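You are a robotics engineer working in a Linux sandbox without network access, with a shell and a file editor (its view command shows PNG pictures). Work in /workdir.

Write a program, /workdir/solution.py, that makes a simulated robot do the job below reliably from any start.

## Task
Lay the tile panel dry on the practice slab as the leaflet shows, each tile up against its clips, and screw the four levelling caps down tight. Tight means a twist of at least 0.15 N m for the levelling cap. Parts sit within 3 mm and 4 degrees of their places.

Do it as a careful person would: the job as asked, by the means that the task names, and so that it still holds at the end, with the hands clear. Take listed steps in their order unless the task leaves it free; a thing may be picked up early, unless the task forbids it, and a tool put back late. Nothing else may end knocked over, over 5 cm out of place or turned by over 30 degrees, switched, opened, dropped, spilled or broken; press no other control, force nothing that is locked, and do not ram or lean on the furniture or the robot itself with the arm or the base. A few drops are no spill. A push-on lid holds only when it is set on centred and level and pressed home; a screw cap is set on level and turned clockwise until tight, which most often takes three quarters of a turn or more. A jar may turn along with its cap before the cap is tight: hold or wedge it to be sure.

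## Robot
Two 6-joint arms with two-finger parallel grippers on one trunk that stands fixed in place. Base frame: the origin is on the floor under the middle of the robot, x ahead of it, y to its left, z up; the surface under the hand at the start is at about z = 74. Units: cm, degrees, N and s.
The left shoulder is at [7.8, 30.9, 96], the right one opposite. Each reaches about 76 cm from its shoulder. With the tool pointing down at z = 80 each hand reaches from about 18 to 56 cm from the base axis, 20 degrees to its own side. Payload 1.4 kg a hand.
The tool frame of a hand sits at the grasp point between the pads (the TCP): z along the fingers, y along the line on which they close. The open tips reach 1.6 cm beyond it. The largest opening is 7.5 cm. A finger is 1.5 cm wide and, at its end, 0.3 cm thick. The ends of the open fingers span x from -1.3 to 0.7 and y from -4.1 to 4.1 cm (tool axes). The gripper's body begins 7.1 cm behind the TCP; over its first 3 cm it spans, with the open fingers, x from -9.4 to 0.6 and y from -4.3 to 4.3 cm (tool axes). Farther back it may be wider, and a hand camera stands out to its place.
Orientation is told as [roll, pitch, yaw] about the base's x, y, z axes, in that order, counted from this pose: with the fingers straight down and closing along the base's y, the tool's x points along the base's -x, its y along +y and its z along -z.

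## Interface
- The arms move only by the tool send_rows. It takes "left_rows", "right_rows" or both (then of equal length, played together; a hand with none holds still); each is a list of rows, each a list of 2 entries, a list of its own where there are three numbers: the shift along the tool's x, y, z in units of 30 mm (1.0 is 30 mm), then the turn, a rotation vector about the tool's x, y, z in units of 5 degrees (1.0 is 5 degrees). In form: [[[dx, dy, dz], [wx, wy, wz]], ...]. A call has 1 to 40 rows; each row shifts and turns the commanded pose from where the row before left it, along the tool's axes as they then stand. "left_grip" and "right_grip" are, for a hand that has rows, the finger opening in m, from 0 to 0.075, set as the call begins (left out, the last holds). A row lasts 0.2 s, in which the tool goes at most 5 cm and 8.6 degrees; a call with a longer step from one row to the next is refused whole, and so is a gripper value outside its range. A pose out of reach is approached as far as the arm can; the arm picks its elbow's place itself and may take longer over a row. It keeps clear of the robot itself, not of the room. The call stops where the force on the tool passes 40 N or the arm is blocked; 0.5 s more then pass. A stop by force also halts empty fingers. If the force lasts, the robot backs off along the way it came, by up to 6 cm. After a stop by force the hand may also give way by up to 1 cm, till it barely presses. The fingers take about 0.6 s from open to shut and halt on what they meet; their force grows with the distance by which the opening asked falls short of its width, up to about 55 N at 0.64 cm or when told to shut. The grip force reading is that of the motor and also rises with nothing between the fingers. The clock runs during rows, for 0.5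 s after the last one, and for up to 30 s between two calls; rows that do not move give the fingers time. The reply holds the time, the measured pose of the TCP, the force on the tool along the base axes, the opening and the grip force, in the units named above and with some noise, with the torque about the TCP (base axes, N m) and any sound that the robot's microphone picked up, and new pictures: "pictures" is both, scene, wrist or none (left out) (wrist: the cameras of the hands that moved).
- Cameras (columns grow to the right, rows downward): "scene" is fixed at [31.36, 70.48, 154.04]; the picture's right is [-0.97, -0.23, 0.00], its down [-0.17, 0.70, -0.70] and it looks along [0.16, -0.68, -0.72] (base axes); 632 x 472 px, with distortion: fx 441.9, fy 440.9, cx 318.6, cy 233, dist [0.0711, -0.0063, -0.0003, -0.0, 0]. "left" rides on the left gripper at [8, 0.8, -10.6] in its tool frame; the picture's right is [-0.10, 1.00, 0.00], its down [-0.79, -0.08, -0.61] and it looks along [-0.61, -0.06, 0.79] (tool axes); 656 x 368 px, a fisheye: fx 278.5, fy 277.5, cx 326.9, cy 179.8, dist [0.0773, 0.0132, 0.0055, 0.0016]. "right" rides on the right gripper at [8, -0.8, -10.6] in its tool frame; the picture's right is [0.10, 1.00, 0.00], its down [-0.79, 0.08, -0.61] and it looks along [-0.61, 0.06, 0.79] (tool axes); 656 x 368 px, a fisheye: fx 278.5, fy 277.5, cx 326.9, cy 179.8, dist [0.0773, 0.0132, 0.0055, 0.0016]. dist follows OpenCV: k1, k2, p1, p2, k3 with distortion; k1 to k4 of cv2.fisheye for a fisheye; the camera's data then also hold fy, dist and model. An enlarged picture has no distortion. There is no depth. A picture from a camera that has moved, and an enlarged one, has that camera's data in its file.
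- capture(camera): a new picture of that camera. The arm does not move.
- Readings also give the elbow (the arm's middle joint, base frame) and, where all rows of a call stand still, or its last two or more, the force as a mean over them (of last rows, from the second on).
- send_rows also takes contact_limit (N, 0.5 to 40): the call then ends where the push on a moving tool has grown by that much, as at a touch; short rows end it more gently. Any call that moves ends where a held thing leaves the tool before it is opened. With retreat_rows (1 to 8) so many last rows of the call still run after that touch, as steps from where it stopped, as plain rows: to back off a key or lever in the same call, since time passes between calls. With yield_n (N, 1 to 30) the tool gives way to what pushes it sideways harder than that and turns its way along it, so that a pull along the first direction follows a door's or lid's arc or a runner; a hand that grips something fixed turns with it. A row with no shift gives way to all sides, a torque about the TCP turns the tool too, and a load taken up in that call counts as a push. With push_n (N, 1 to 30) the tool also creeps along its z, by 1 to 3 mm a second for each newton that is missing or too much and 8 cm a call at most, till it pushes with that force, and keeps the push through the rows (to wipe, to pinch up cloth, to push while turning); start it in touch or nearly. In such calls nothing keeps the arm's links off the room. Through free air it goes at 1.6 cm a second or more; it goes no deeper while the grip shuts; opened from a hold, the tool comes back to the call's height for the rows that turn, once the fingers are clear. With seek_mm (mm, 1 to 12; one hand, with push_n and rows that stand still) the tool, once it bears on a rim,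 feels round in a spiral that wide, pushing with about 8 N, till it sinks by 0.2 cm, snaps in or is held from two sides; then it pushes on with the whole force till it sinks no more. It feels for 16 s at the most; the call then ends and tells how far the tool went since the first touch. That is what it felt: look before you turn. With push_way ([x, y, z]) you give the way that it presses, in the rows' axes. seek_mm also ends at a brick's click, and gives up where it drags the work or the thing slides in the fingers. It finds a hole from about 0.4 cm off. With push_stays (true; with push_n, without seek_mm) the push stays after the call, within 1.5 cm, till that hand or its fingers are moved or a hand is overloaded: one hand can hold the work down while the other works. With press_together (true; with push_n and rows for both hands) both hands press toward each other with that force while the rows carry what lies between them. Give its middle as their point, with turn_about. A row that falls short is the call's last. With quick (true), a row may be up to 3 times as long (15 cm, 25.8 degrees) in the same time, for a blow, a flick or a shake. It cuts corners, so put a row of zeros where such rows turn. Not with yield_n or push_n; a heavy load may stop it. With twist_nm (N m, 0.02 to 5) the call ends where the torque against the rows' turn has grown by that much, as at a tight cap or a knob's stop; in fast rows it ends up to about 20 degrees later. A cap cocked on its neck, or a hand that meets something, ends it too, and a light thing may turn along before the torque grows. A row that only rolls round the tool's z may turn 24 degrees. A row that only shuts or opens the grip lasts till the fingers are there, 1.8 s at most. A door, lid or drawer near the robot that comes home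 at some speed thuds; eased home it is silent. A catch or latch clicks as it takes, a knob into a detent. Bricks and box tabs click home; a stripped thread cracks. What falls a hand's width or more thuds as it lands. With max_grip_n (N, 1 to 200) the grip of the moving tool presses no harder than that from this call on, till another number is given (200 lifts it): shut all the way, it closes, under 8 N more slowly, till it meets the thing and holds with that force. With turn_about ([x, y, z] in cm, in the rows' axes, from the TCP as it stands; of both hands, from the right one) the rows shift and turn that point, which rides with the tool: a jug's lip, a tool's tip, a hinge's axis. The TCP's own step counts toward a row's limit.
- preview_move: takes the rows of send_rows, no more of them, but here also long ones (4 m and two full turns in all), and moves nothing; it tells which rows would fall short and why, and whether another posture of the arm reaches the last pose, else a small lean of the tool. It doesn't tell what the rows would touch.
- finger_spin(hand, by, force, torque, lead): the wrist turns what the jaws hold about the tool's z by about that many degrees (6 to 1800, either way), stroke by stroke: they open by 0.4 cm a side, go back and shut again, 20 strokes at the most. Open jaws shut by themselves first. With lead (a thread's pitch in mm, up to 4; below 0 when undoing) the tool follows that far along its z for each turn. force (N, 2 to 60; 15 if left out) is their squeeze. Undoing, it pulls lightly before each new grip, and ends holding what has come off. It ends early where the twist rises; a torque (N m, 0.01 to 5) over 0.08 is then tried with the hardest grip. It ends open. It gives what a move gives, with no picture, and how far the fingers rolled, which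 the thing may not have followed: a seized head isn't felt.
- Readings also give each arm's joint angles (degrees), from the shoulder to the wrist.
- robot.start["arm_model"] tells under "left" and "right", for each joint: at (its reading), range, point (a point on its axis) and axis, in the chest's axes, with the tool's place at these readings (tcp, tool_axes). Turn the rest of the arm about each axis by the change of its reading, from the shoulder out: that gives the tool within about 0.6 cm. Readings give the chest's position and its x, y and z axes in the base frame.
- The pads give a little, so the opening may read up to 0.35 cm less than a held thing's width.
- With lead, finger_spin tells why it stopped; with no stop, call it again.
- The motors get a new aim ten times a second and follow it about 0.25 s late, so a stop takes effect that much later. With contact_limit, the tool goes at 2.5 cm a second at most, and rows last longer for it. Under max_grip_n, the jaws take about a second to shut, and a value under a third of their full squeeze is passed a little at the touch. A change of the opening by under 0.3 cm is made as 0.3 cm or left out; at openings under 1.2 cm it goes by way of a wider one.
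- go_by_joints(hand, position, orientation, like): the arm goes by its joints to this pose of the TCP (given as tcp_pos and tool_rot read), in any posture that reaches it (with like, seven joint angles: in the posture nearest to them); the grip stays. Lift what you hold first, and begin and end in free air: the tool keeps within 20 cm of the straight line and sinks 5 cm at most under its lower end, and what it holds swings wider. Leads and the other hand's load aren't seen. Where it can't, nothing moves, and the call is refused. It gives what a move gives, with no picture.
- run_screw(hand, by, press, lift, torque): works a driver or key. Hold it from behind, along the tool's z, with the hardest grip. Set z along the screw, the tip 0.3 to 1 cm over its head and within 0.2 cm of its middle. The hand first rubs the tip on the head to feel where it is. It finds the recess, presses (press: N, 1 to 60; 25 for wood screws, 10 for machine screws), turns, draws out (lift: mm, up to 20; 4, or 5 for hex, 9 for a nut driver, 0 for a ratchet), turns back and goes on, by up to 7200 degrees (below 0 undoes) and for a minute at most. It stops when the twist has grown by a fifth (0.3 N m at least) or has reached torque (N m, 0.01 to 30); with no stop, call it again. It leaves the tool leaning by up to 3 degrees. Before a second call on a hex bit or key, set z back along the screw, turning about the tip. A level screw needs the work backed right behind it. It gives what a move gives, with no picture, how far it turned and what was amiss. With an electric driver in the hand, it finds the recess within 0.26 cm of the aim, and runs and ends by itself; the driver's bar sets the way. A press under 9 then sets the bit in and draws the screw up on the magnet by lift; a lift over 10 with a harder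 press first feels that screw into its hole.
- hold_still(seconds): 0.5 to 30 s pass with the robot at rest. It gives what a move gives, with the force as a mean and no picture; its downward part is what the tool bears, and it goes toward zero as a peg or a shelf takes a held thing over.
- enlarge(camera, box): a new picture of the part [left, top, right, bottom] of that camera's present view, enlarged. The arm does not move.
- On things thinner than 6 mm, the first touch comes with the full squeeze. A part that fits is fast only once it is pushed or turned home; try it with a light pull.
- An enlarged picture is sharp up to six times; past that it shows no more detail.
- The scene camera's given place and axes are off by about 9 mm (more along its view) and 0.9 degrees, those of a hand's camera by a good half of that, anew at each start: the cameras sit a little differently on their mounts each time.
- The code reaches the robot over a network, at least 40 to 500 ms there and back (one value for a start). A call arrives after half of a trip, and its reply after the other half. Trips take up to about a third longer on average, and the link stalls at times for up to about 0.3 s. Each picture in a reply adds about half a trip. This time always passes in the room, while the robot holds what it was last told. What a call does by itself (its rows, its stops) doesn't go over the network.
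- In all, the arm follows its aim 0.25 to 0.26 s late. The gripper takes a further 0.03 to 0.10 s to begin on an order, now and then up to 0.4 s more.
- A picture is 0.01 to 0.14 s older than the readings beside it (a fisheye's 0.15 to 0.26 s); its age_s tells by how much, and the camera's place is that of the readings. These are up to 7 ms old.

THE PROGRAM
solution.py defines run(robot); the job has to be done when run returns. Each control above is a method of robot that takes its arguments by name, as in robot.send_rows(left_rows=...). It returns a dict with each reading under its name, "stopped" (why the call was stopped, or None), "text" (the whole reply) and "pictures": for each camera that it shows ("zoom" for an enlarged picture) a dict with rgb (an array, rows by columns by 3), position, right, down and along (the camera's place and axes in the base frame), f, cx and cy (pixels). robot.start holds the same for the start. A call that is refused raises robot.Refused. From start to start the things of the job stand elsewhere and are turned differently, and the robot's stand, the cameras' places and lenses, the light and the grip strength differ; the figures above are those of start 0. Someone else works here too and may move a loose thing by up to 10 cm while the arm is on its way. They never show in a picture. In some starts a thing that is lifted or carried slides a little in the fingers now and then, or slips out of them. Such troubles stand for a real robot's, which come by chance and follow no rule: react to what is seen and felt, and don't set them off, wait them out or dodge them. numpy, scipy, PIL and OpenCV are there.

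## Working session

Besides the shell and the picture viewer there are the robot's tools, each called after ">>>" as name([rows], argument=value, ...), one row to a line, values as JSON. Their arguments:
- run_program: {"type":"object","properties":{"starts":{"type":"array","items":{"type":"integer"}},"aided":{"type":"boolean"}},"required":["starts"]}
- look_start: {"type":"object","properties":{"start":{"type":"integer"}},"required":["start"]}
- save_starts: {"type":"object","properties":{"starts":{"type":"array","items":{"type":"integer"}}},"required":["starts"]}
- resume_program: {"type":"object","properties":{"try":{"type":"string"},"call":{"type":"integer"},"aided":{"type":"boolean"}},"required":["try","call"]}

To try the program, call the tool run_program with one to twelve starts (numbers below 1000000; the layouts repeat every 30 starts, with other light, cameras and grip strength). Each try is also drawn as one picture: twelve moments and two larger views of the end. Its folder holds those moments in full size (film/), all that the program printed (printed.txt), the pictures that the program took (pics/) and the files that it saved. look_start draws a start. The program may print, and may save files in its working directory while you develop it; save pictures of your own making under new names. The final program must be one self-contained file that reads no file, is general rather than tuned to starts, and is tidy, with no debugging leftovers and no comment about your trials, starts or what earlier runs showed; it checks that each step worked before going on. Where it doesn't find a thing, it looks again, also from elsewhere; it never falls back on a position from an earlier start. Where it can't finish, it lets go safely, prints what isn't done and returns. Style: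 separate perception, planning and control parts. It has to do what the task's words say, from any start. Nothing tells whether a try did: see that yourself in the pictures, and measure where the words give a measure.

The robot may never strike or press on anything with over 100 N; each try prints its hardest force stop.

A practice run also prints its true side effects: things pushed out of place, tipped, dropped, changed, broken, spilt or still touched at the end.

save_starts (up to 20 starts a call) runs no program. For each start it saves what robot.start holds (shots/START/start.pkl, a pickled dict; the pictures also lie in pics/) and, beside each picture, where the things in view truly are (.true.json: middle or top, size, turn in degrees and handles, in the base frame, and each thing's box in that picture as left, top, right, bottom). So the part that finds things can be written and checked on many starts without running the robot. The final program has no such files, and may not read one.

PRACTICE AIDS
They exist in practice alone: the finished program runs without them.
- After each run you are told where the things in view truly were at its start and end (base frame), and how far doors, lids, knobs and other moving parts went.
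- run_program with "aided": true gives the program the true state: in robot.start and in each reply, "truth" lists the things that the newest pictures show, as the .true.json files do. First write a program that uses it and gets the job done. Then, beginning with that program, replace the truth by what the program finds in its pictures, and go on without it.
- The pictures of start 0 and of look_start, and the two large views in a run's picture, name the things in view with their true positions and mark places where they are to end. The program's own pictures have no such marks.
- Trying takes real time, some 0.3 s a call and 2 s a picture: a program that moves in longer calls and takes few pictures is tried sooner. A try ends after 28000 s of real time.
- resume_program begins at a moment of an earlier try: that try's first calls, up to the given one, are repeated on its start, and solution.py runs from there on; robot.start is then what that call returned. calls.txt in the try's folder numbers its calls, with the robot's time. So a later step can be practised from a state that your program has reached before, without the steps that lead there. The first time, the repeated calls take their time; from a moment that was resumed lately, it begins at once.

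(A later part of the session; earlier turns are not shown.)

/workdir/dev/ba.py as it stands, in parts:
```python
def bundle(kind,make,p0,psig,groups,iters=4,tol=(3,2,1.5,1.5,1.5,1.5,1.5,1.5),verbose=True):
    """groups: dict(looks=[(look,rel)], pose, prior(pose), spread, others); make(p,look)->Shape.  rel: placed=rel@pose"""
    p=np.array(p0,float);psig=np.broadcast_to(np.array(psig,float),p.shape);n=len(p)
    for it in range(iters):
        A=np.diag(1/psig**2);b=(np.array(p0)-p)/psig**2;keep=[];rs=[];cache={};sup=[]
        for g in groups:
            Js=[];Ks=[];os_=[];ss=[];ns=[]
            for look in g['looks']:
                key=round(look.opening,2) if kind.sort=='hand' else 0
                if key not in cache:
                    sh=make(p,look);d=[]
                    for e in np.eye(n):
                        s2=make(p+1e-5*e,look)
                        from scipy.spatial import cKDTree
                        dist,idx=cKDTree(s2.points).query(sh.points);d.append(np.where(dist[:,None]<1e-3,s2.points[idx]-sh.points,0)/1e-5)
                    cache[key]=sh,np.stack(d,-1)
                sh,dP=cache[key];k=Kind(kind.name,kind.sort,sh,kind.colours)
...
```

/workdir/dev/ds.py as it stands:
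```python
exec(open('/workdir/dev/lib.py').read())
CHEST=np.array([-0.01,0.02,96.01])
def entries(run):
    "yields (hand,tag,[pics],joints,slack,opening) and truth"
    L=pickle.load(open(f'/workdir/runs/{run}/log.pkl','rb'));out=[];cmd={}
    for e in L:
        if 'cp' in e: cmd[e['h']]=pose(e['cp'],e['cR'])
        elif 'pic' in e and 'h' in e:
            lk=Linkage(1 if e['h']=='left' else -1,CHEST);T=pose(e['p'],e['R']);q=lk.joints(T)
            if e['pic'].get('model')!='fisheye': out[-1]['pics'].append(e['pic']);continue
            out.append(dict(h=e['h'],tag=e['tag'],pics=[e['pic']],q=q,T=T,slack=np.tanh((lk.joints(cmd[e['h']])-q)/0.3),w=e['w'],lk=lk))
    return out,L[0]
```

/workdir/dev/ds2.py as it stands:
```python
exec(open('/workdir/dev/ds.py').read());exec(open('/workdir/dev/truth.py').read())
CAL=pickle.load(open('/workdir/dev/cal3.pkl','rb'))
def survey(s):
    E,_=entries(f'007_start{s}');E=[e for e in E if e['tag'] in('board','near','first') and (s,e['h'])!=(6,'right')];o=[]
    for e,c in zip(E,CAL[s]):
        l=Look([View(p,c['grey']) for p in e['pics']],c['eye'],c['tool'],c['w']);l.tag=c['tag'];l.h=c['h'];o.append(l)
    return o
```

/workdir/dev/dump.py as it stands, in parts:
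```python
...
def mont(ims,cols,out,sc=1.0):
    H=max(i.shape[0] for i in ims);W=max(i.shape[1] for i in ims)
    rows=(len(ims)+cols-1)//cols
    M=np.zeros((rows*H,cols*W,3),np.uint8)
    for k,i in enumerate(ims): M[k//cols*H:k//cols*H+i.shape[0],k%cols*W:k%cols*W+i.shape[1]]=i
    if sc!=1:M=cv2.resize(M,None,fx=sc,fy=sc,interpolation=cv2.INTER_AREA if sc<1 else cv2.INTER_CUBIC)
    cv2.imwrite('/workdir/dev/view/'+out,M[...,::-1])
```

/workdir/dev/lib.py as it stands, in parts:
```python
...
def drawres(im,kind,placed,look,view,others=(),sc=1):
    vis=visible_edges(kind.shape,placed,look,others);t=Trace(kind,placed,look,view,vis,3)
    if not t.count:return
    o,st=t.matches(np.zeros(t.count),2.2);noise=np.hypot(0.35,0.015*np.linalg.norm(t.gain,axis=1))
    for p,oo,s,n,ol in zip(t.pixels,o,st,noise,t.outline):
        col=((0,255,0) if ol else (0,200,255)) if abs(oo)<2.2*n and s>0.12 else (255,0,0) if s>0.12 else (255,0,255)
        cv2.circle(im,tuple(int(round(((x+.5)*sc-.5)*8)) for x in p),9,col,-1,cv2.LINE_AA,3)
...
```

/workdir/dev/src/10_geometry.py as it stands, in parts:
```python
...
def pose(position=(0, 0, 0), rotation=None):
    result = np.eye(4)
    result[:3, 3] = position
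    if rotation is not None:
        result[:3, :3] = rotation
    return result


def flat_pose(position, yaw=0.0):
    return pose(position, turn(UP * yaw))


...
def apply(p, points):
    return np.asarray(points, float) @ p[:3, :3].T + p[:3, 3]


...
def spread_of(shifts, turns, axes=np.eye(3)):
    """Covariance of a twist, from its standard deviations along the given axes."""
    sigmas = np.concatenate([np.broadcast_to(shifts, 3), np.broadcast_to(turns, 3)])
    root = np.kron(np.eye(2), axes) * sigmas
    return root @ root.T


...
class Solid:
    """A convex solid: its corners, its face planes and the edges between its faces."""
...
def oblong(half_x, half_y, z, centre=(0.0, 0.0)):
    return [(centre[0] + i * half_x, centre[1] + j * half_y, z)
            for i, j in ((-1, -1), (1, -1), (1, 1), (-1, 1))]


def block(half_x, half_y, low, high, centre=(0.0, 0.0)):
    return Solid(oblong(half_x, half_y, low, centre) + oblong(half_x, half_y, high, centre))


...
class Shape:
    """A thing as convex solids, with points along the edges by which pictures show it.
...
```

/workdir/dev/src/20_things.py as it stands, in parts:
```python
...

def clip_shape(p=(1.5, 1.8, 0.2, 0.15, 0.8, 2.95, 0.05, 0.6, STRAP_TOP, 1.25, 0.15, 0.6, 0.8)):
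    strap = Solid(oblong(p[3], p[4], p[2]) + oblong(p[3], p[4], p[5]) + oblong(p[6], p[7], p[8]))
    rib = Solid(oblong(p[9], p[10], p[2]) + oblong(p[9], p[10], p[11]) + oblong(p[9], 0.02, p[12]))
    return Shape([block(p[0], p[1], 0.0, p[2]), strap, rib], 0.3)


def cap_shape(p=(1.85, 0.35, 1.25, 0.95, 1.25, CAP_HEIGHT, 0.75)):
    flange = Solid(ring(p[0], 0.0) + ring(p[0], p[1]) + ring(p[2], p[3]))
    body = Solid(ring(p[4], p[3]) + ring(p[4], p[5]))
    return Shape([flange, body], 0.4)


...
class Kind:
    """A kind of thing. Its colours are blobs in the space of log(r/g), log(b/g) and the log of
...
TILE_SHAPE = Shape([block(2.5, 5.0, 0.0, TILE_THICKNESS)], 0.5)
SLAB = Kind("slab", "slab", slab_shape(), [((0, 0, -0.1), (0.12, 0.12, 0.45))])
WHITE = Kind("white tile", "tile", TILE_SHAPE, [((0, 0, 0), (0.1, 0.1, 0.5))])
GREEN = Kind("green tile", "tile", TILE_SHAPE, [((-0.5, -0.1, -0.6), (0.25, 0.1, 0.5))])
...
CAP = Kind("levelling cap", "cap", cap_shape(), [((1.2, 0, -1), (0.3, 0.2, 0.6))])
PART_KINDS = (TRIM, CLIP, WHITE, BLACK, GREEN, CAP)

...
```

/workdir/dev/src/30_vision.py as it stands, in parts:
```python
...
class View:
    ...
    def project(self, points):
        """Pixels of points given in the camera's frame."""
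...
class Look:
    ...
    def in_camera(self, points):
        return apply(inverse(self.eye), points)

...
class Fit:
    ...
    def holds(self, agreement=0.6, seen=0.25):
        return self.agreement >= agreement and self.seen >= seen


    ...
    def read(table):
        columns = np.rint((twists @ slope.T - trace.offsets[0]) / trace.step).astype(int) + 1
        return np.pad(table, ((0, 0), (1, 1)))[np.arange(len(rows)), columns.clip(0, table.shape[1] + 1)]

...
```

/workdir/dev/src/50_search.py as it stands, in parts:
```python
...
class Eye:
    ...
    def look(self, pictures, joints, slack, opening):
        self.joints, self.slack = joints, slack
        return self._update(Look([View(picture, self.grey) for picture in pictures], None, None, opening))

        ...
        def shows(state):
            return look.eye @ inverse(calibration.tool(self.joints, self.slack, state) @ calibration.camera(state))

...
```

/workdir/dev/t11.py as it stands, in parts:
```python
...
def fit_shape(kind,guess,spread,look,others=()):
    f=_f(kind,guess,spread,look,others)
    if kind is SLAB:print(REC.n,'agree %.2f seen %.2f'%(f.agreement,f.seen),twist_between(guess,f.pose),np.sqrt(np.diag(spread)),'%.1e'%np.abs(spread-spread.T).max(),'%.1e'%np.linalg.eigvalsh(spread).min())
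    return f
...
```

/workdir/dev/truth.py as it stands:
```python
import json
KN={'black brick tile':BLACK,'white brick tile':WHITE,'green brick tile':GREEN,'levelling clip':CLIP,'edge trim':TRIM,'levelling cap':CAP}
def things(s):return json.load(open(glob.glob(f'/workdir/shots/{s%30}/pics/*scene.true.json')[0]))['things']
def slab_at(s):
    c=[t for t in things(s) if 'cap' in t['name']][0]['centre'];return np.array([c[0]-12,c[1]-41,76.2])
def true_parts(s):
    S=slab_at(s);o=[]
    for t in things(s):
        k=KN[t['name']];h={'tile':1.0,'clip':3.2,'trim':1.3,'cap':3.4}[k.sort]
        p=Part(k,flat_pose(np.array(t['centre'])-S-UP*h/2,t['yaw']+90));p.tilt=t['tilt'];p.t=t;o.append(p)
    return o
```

View /workdir/dev/view/b.png

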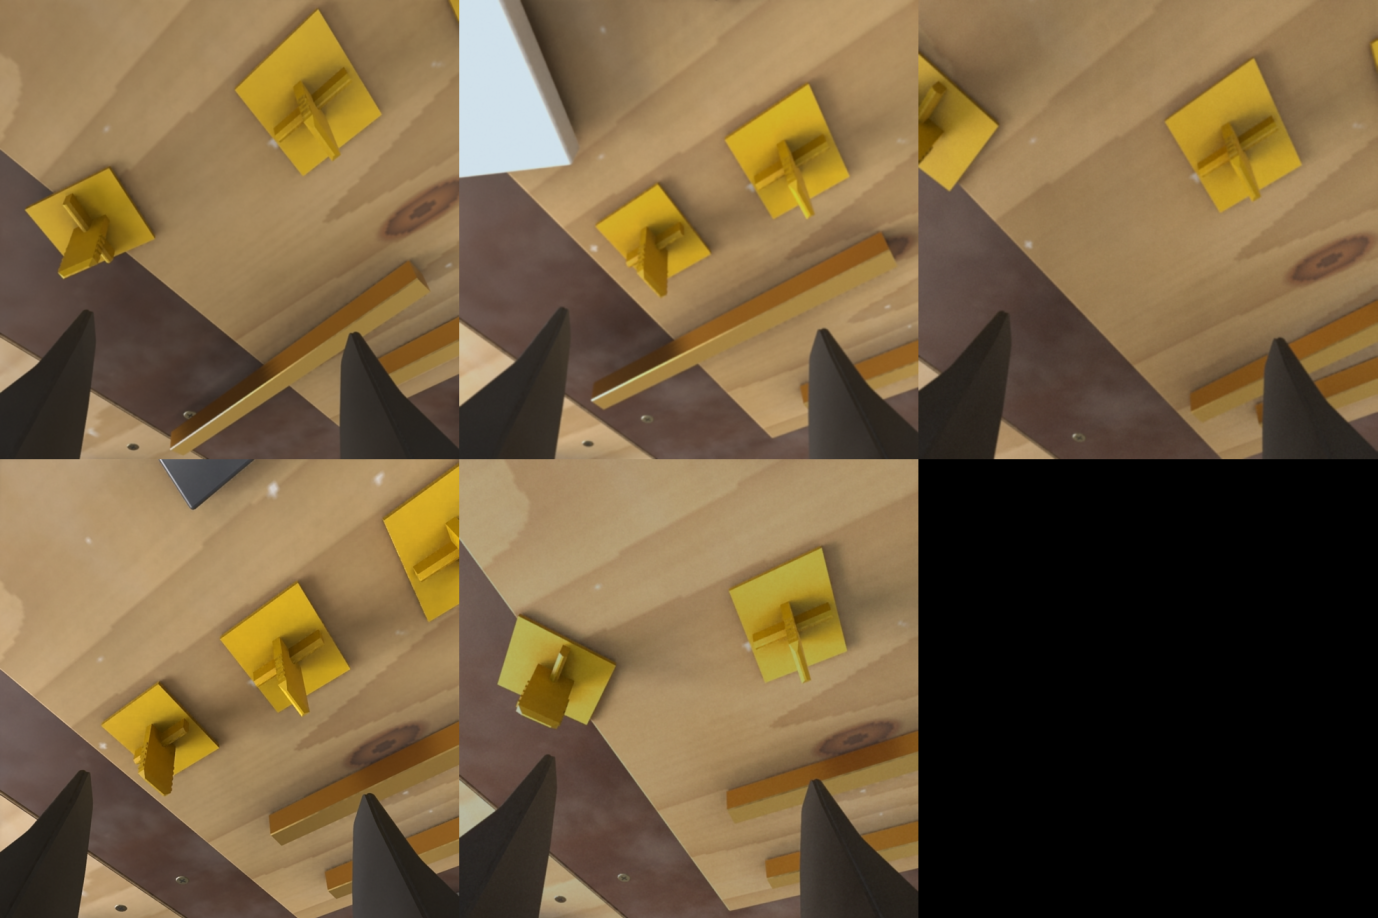

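```bash
cd /workdir/dev; python3 - <<'E'
s=open('src/20_things.py').read()
i=s.index('WHITE = Kind(');j=s.index('PART_KINDS')
s=s[:i]+'''WHITE = Kind("white tile", "tile", TILE_SHAPE, [((0.01, -0.02, 0.15), (0.035, 0.05, 0.13)),
                                                ((0.07, -0.1, -0.35), (0.035, 0.05, 0.2))])
GREEN = Kind("green tile", "tile", TILE_SHAPE, [((-0.33, -0.12, -0.7), (0.08, 0.06, 0.35)),
                                                ((-0.16, -0.05, -0.25), (0.04, 0.04, 0.15))])
BLACK = Kind("black tile", "tile", TILE_SHAPE, [((0.01, 0.01, -0.85), (0.035, 0.05, 0.25))])
TRIM = Kind("edge trim", "trim", Shape([block(7.85, 0.5, 0.0, 1.3)], 0.5),
            [((0.2, -0.6, -0.35), (0.04, 0.07, 0.3)), ((0.38, -0.9, -0.8), (0.06, 0.15, 0.3))])
CLIP = Kind("levelling clip", "clip", clip_shape(), [((0.24, -1.55, -0.55), (0.06, 0.3, 0.4))])
CAP = Kind("levelling cap", "cap", cap_shape(), [((1.1, -0.17, -0.95), (0.17, 0.13, 0.4))])
'''+s[j:]
open('src/20_things.py','w').write(s)
s=open('ba.py').read()
s=s.replace("key=round(look.opening,2) if kind.sort=='hand' else 0","key=round(look.opening,2) if kind.sort=='hand' else 0;kind=g.get('kind',kind)")
open('ba.py','w').write(s)
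E
cat > t14.py <<'E'
exec(open('ds2.py').read());exec(open('ba.py').read())
G={}
for s in range(12):
    P=true_parts(s);L=survey(s)
    if s%2==0 or True:
      for l in L:
        if l.tag!='near':continue
        for p in P:
            if p.tilt>2 or not l.views[1].shows(l.in_camera(apply(p.pose,p.kind.shape.centre)[None]),40)[0]:continue
            o=[q for q in P if q is not p]
            f=fit_shape(p.kind,p.pose,spread_of((.3,.3,.1),(1,1,3)),l,o)
            if f.holds(.4,.5):G.setdefault(p.kind.sort,[]).append(dict(kind=p.kind,looks=[l],pose=f.pose,prior=pose((*f.pose[:2,3],-1),p.pose[:3,:3]),spread=spread_of((.3,.3,.1),(.5,.5,3)),others=o))
print({k:len(v) for k,v in G.items()})
pc=bundle(CLIP,lambda p,l:clip_shape(tuple(p)),(1.5,1.8,.2,.15,.8,2.95,.05,.6,3.2,1.25,.15,.6,.8),[.002,.002]+[.15]*11,G['clip'],7)
ims=[]
k=Kind('c','clip',clip_shape(tuple(pc)),CLIP.colours)
for g in G['clip'][:12]:
    l=g['looks'][0];v=l.views[1];im=img(v,2);drawres(im,k,g['pose'],l,v,g['others'],2);c=(v.project(l.in_camera(apply(g['pose'],(0,0,1))))*2).astype(int).clip(220,1092);ims.append(im[c[1]-220:c[1]+220,c[0]-220:c[0]+220])
mont(ims[:8],4,'a.png',.8)
print([g['pose'][2,3].round(2) for g in G['clip']])
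pt=bundle(TRIM,lambda p,l:Shape([block(p[0],p[1],0,p[2])],.5),(7.85,.5,1.3),.1,G['trim'],5)
if 'tile' in G:pt=bundle(WHITE,lambda p,l:Shape([block(p[0],p[1],0,p[2])],.5),(2.5,5,1),.1,G['tile'],5)
E
python3 t14.py
```

```text
{'tile': 4, 'clip': 15, 'trim': 4}
0 med 1.14 sup 0.57 
1 med 0.92 sup 0.64 
2 med 0.79 sup 0.69 
3 med 0.75 sup 0.69 
4 med 0.74 sup 0.69 
5 med 0.73 sup 0.69 
6 med 0.71 sup 0.69 [1.502, 1.802, 0.151, 0.141, 0.732, 2.844, 0.036, 0.514, 3.033, 1.318, 0.139, 0.599, 0.813]
sig [0.002, 0.002, 0.012, 0.004, 0.006, 0.021, 0.007, 0.016, 0.019, 0.008, 0.015, 0.041, 0.02]
[np.float64(-0.87), np.float64(-0.96), np.float64(-0.92), np.float64(-0.98), np.float64(-0.96), np.float64(-1.04), np.float64(-0.89), np.float64(-0.91), np.float64(-0.93), np.float64(-0.83), np.float64(-1.0), np.float64(-0.9), np.float64(-1.02), np.float64(-0.89), np.float64(-0.92)]
0 med 1.17 sup 0.60 
1 med 0.98 sup 0.78 
2 med 0.97 sup 0.82 
3 med 0.94 sup 0.82 
4 med 0.93 sup 0.82 [7.901, 0.51, 1.179]
sig [0.031, 0.007, 0.013]
0 med 0.41 sup 0.91 
1 med 0.45 sup 0.91 
2 med 0.45 sup 0.91 
3 med 0.43 sup 0.91 
4 med 0.41 sup 0.91 [2.495, 4.993, 0.994]
sig [0.019, 0.088, 0.088]
```

View /workdir/dev/view/a.png

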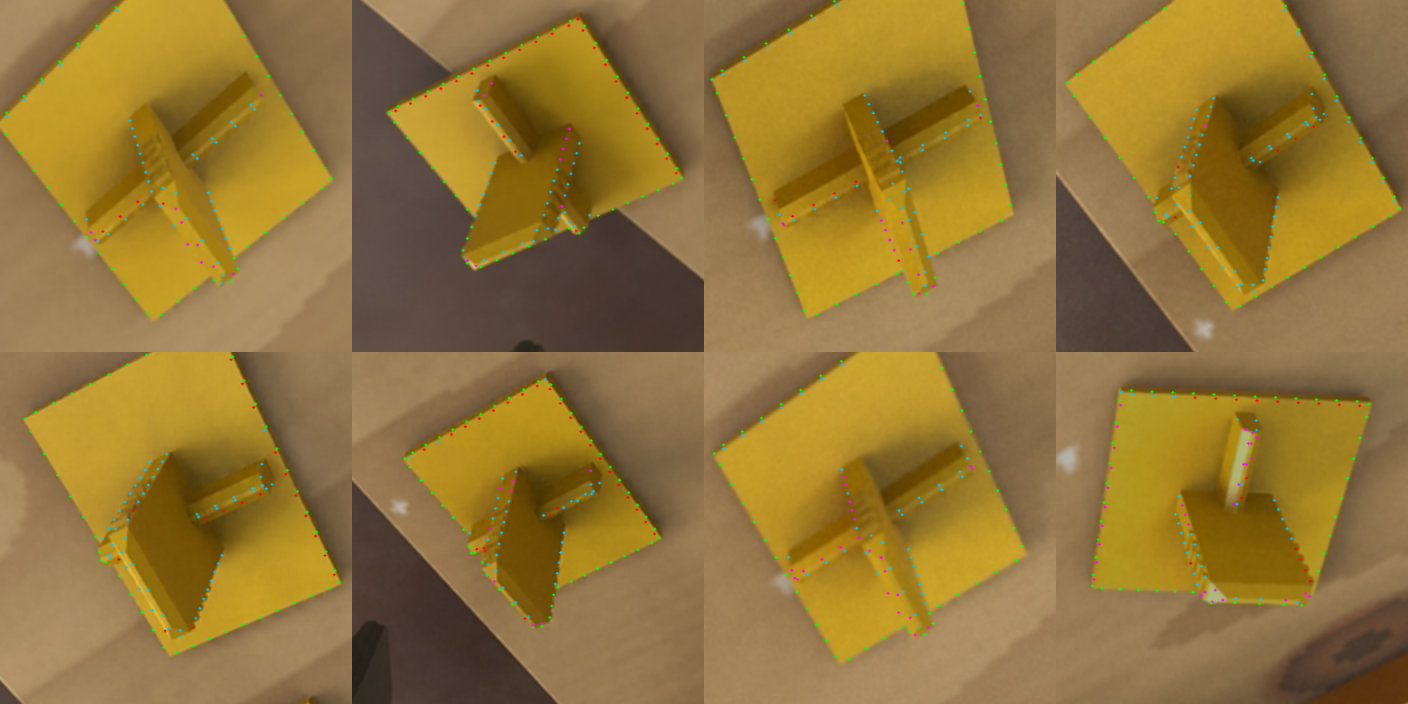

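```bash
cd /workdir/dev; python3 - <<'E'
s=open('src/20_things.py').read()
i=s.index('def clip_shape');j=s.index('def cap_shape')
s=s[:i]+'''def clip_shape(p=(1.5, 1.8, 0.16, 0.145, 0.74, 2.9, 0.04, 0.53, 3.12, 1.32, 0.14, 0.6, 0.82)):
    strap = Solid(oblong(p[3], p[4], p[2] + 0.02) + oblong(p[3], p[4], p[5]) + oblong(p[6], p[7], p[8]))
    rib = Solid(oblong(p[9], p[10], p[2] + 0.02) + oblong(p[9], p[10], p[11]) + oblong(p[9], 0.02, p[12]))
    return Shape([block(p[0], p[1], 0.0, p[2]), strap, rib], 0.3)


'''+s[j:]
open('src/20_things.py','w').write(s)
E
cat > t15.py <<'E'
exec(open('ds2.py').read());exec(open('ba.py').read())
G=[];ims=[]
for s in range(12):
    P=true_parts(s);L=survey(s)
    for l in L:
        if l.tag!='near' or l.h!='left':continue
        if s in(2,4,6,9):ims.append(img(l.views[1]))
mont(ims,4,'a.png',.55)
E
python3 t15.py
```

```text
(no output)
```

View /workdir/dev/view/a.png

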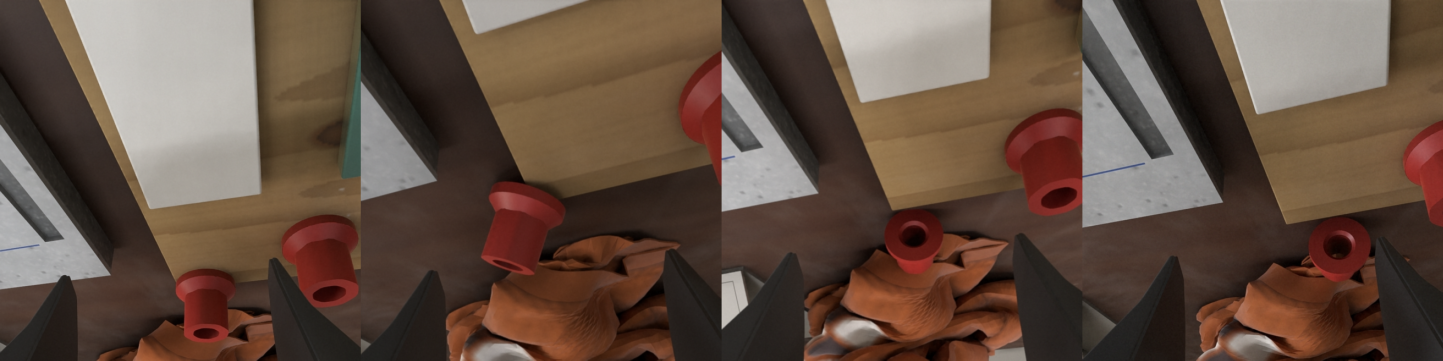

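```bash
cd /workdir/dev; cat > t15.py <<'E'
exec(open('ds2.py').read());exec(open('ba.py').read())
G=[];ims=[]
for s in range(12):
    P=true_parts(s);L=[l for l in survey(s) if l.h=='left']
    for l in L:
        if l.tag!='near':continue
        l.views=l.views[::-1] if 0 else l.views
        for y in(20,27,34):
            T=flat_pose((12,y,-1))
            if not l.views[1].shows(l.in_camera(apply(T,(0,0,1.5))[None]),50)[0]:continue
            f=fit_shape(CAP,T,spread_of((.4,.4,.1),(1,1,.01)),l,())
            if f.holds(.45,.7):G.append(dict(looks=[l],pose=f.pose,prior=flat_pose((*f.pose[:2,3],-1)),spread=spread_of((.3,.3,.07),(.3,.3,.01))))
print(len(G))
pc=bundle(CAP,lambda p,l:cap_shape(tuple(p)),(1.85,.35,1.25,.95,1.25,3.4,.75),[.002]+[.15]*6,G,7)
k=Kind('c','cap',cap_shape(tuple(pc)),CAP.colours)
for g in G[:8]:
    l=g['looks'][0];v=l.views[1];im=img(v,2);drawres(im,k,g['pose'],l,v,(),2);c=(v.project(l.in_camera(apply(g['pose'],(0,0,1.5))))*2).astype(int).clip(220,1092);ims.append(im[c[1]-220:c[1]+220,c[0]-220:c[0]+220])
mont(ims[:4],4,'a.png',.8)
print(np.array([g['pose'][:3,3] for g in G]).T)
E
python3 t15.py
```

```text
2
0 med 1.73 sup 0.52 
1 med 0.97 sup 0.73 
2 med 0.88 sup 0.82 
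3 med 0.83 sup 0.83 
4 med 0.80 sup 0.82 
5 med 0.79 sup 0.83 
6 med 0.79 sup 0.83 [1.85, 0.5, 1.25, 1.093, 1.323, 3.458, 0.75]
sig [0.002, 0.028, 0.15, 0.031, 0.008, 0.022, 0.15]
[[11.9  12.18]
 [28.19 27.72]
 [-1.   -0.93]]
```

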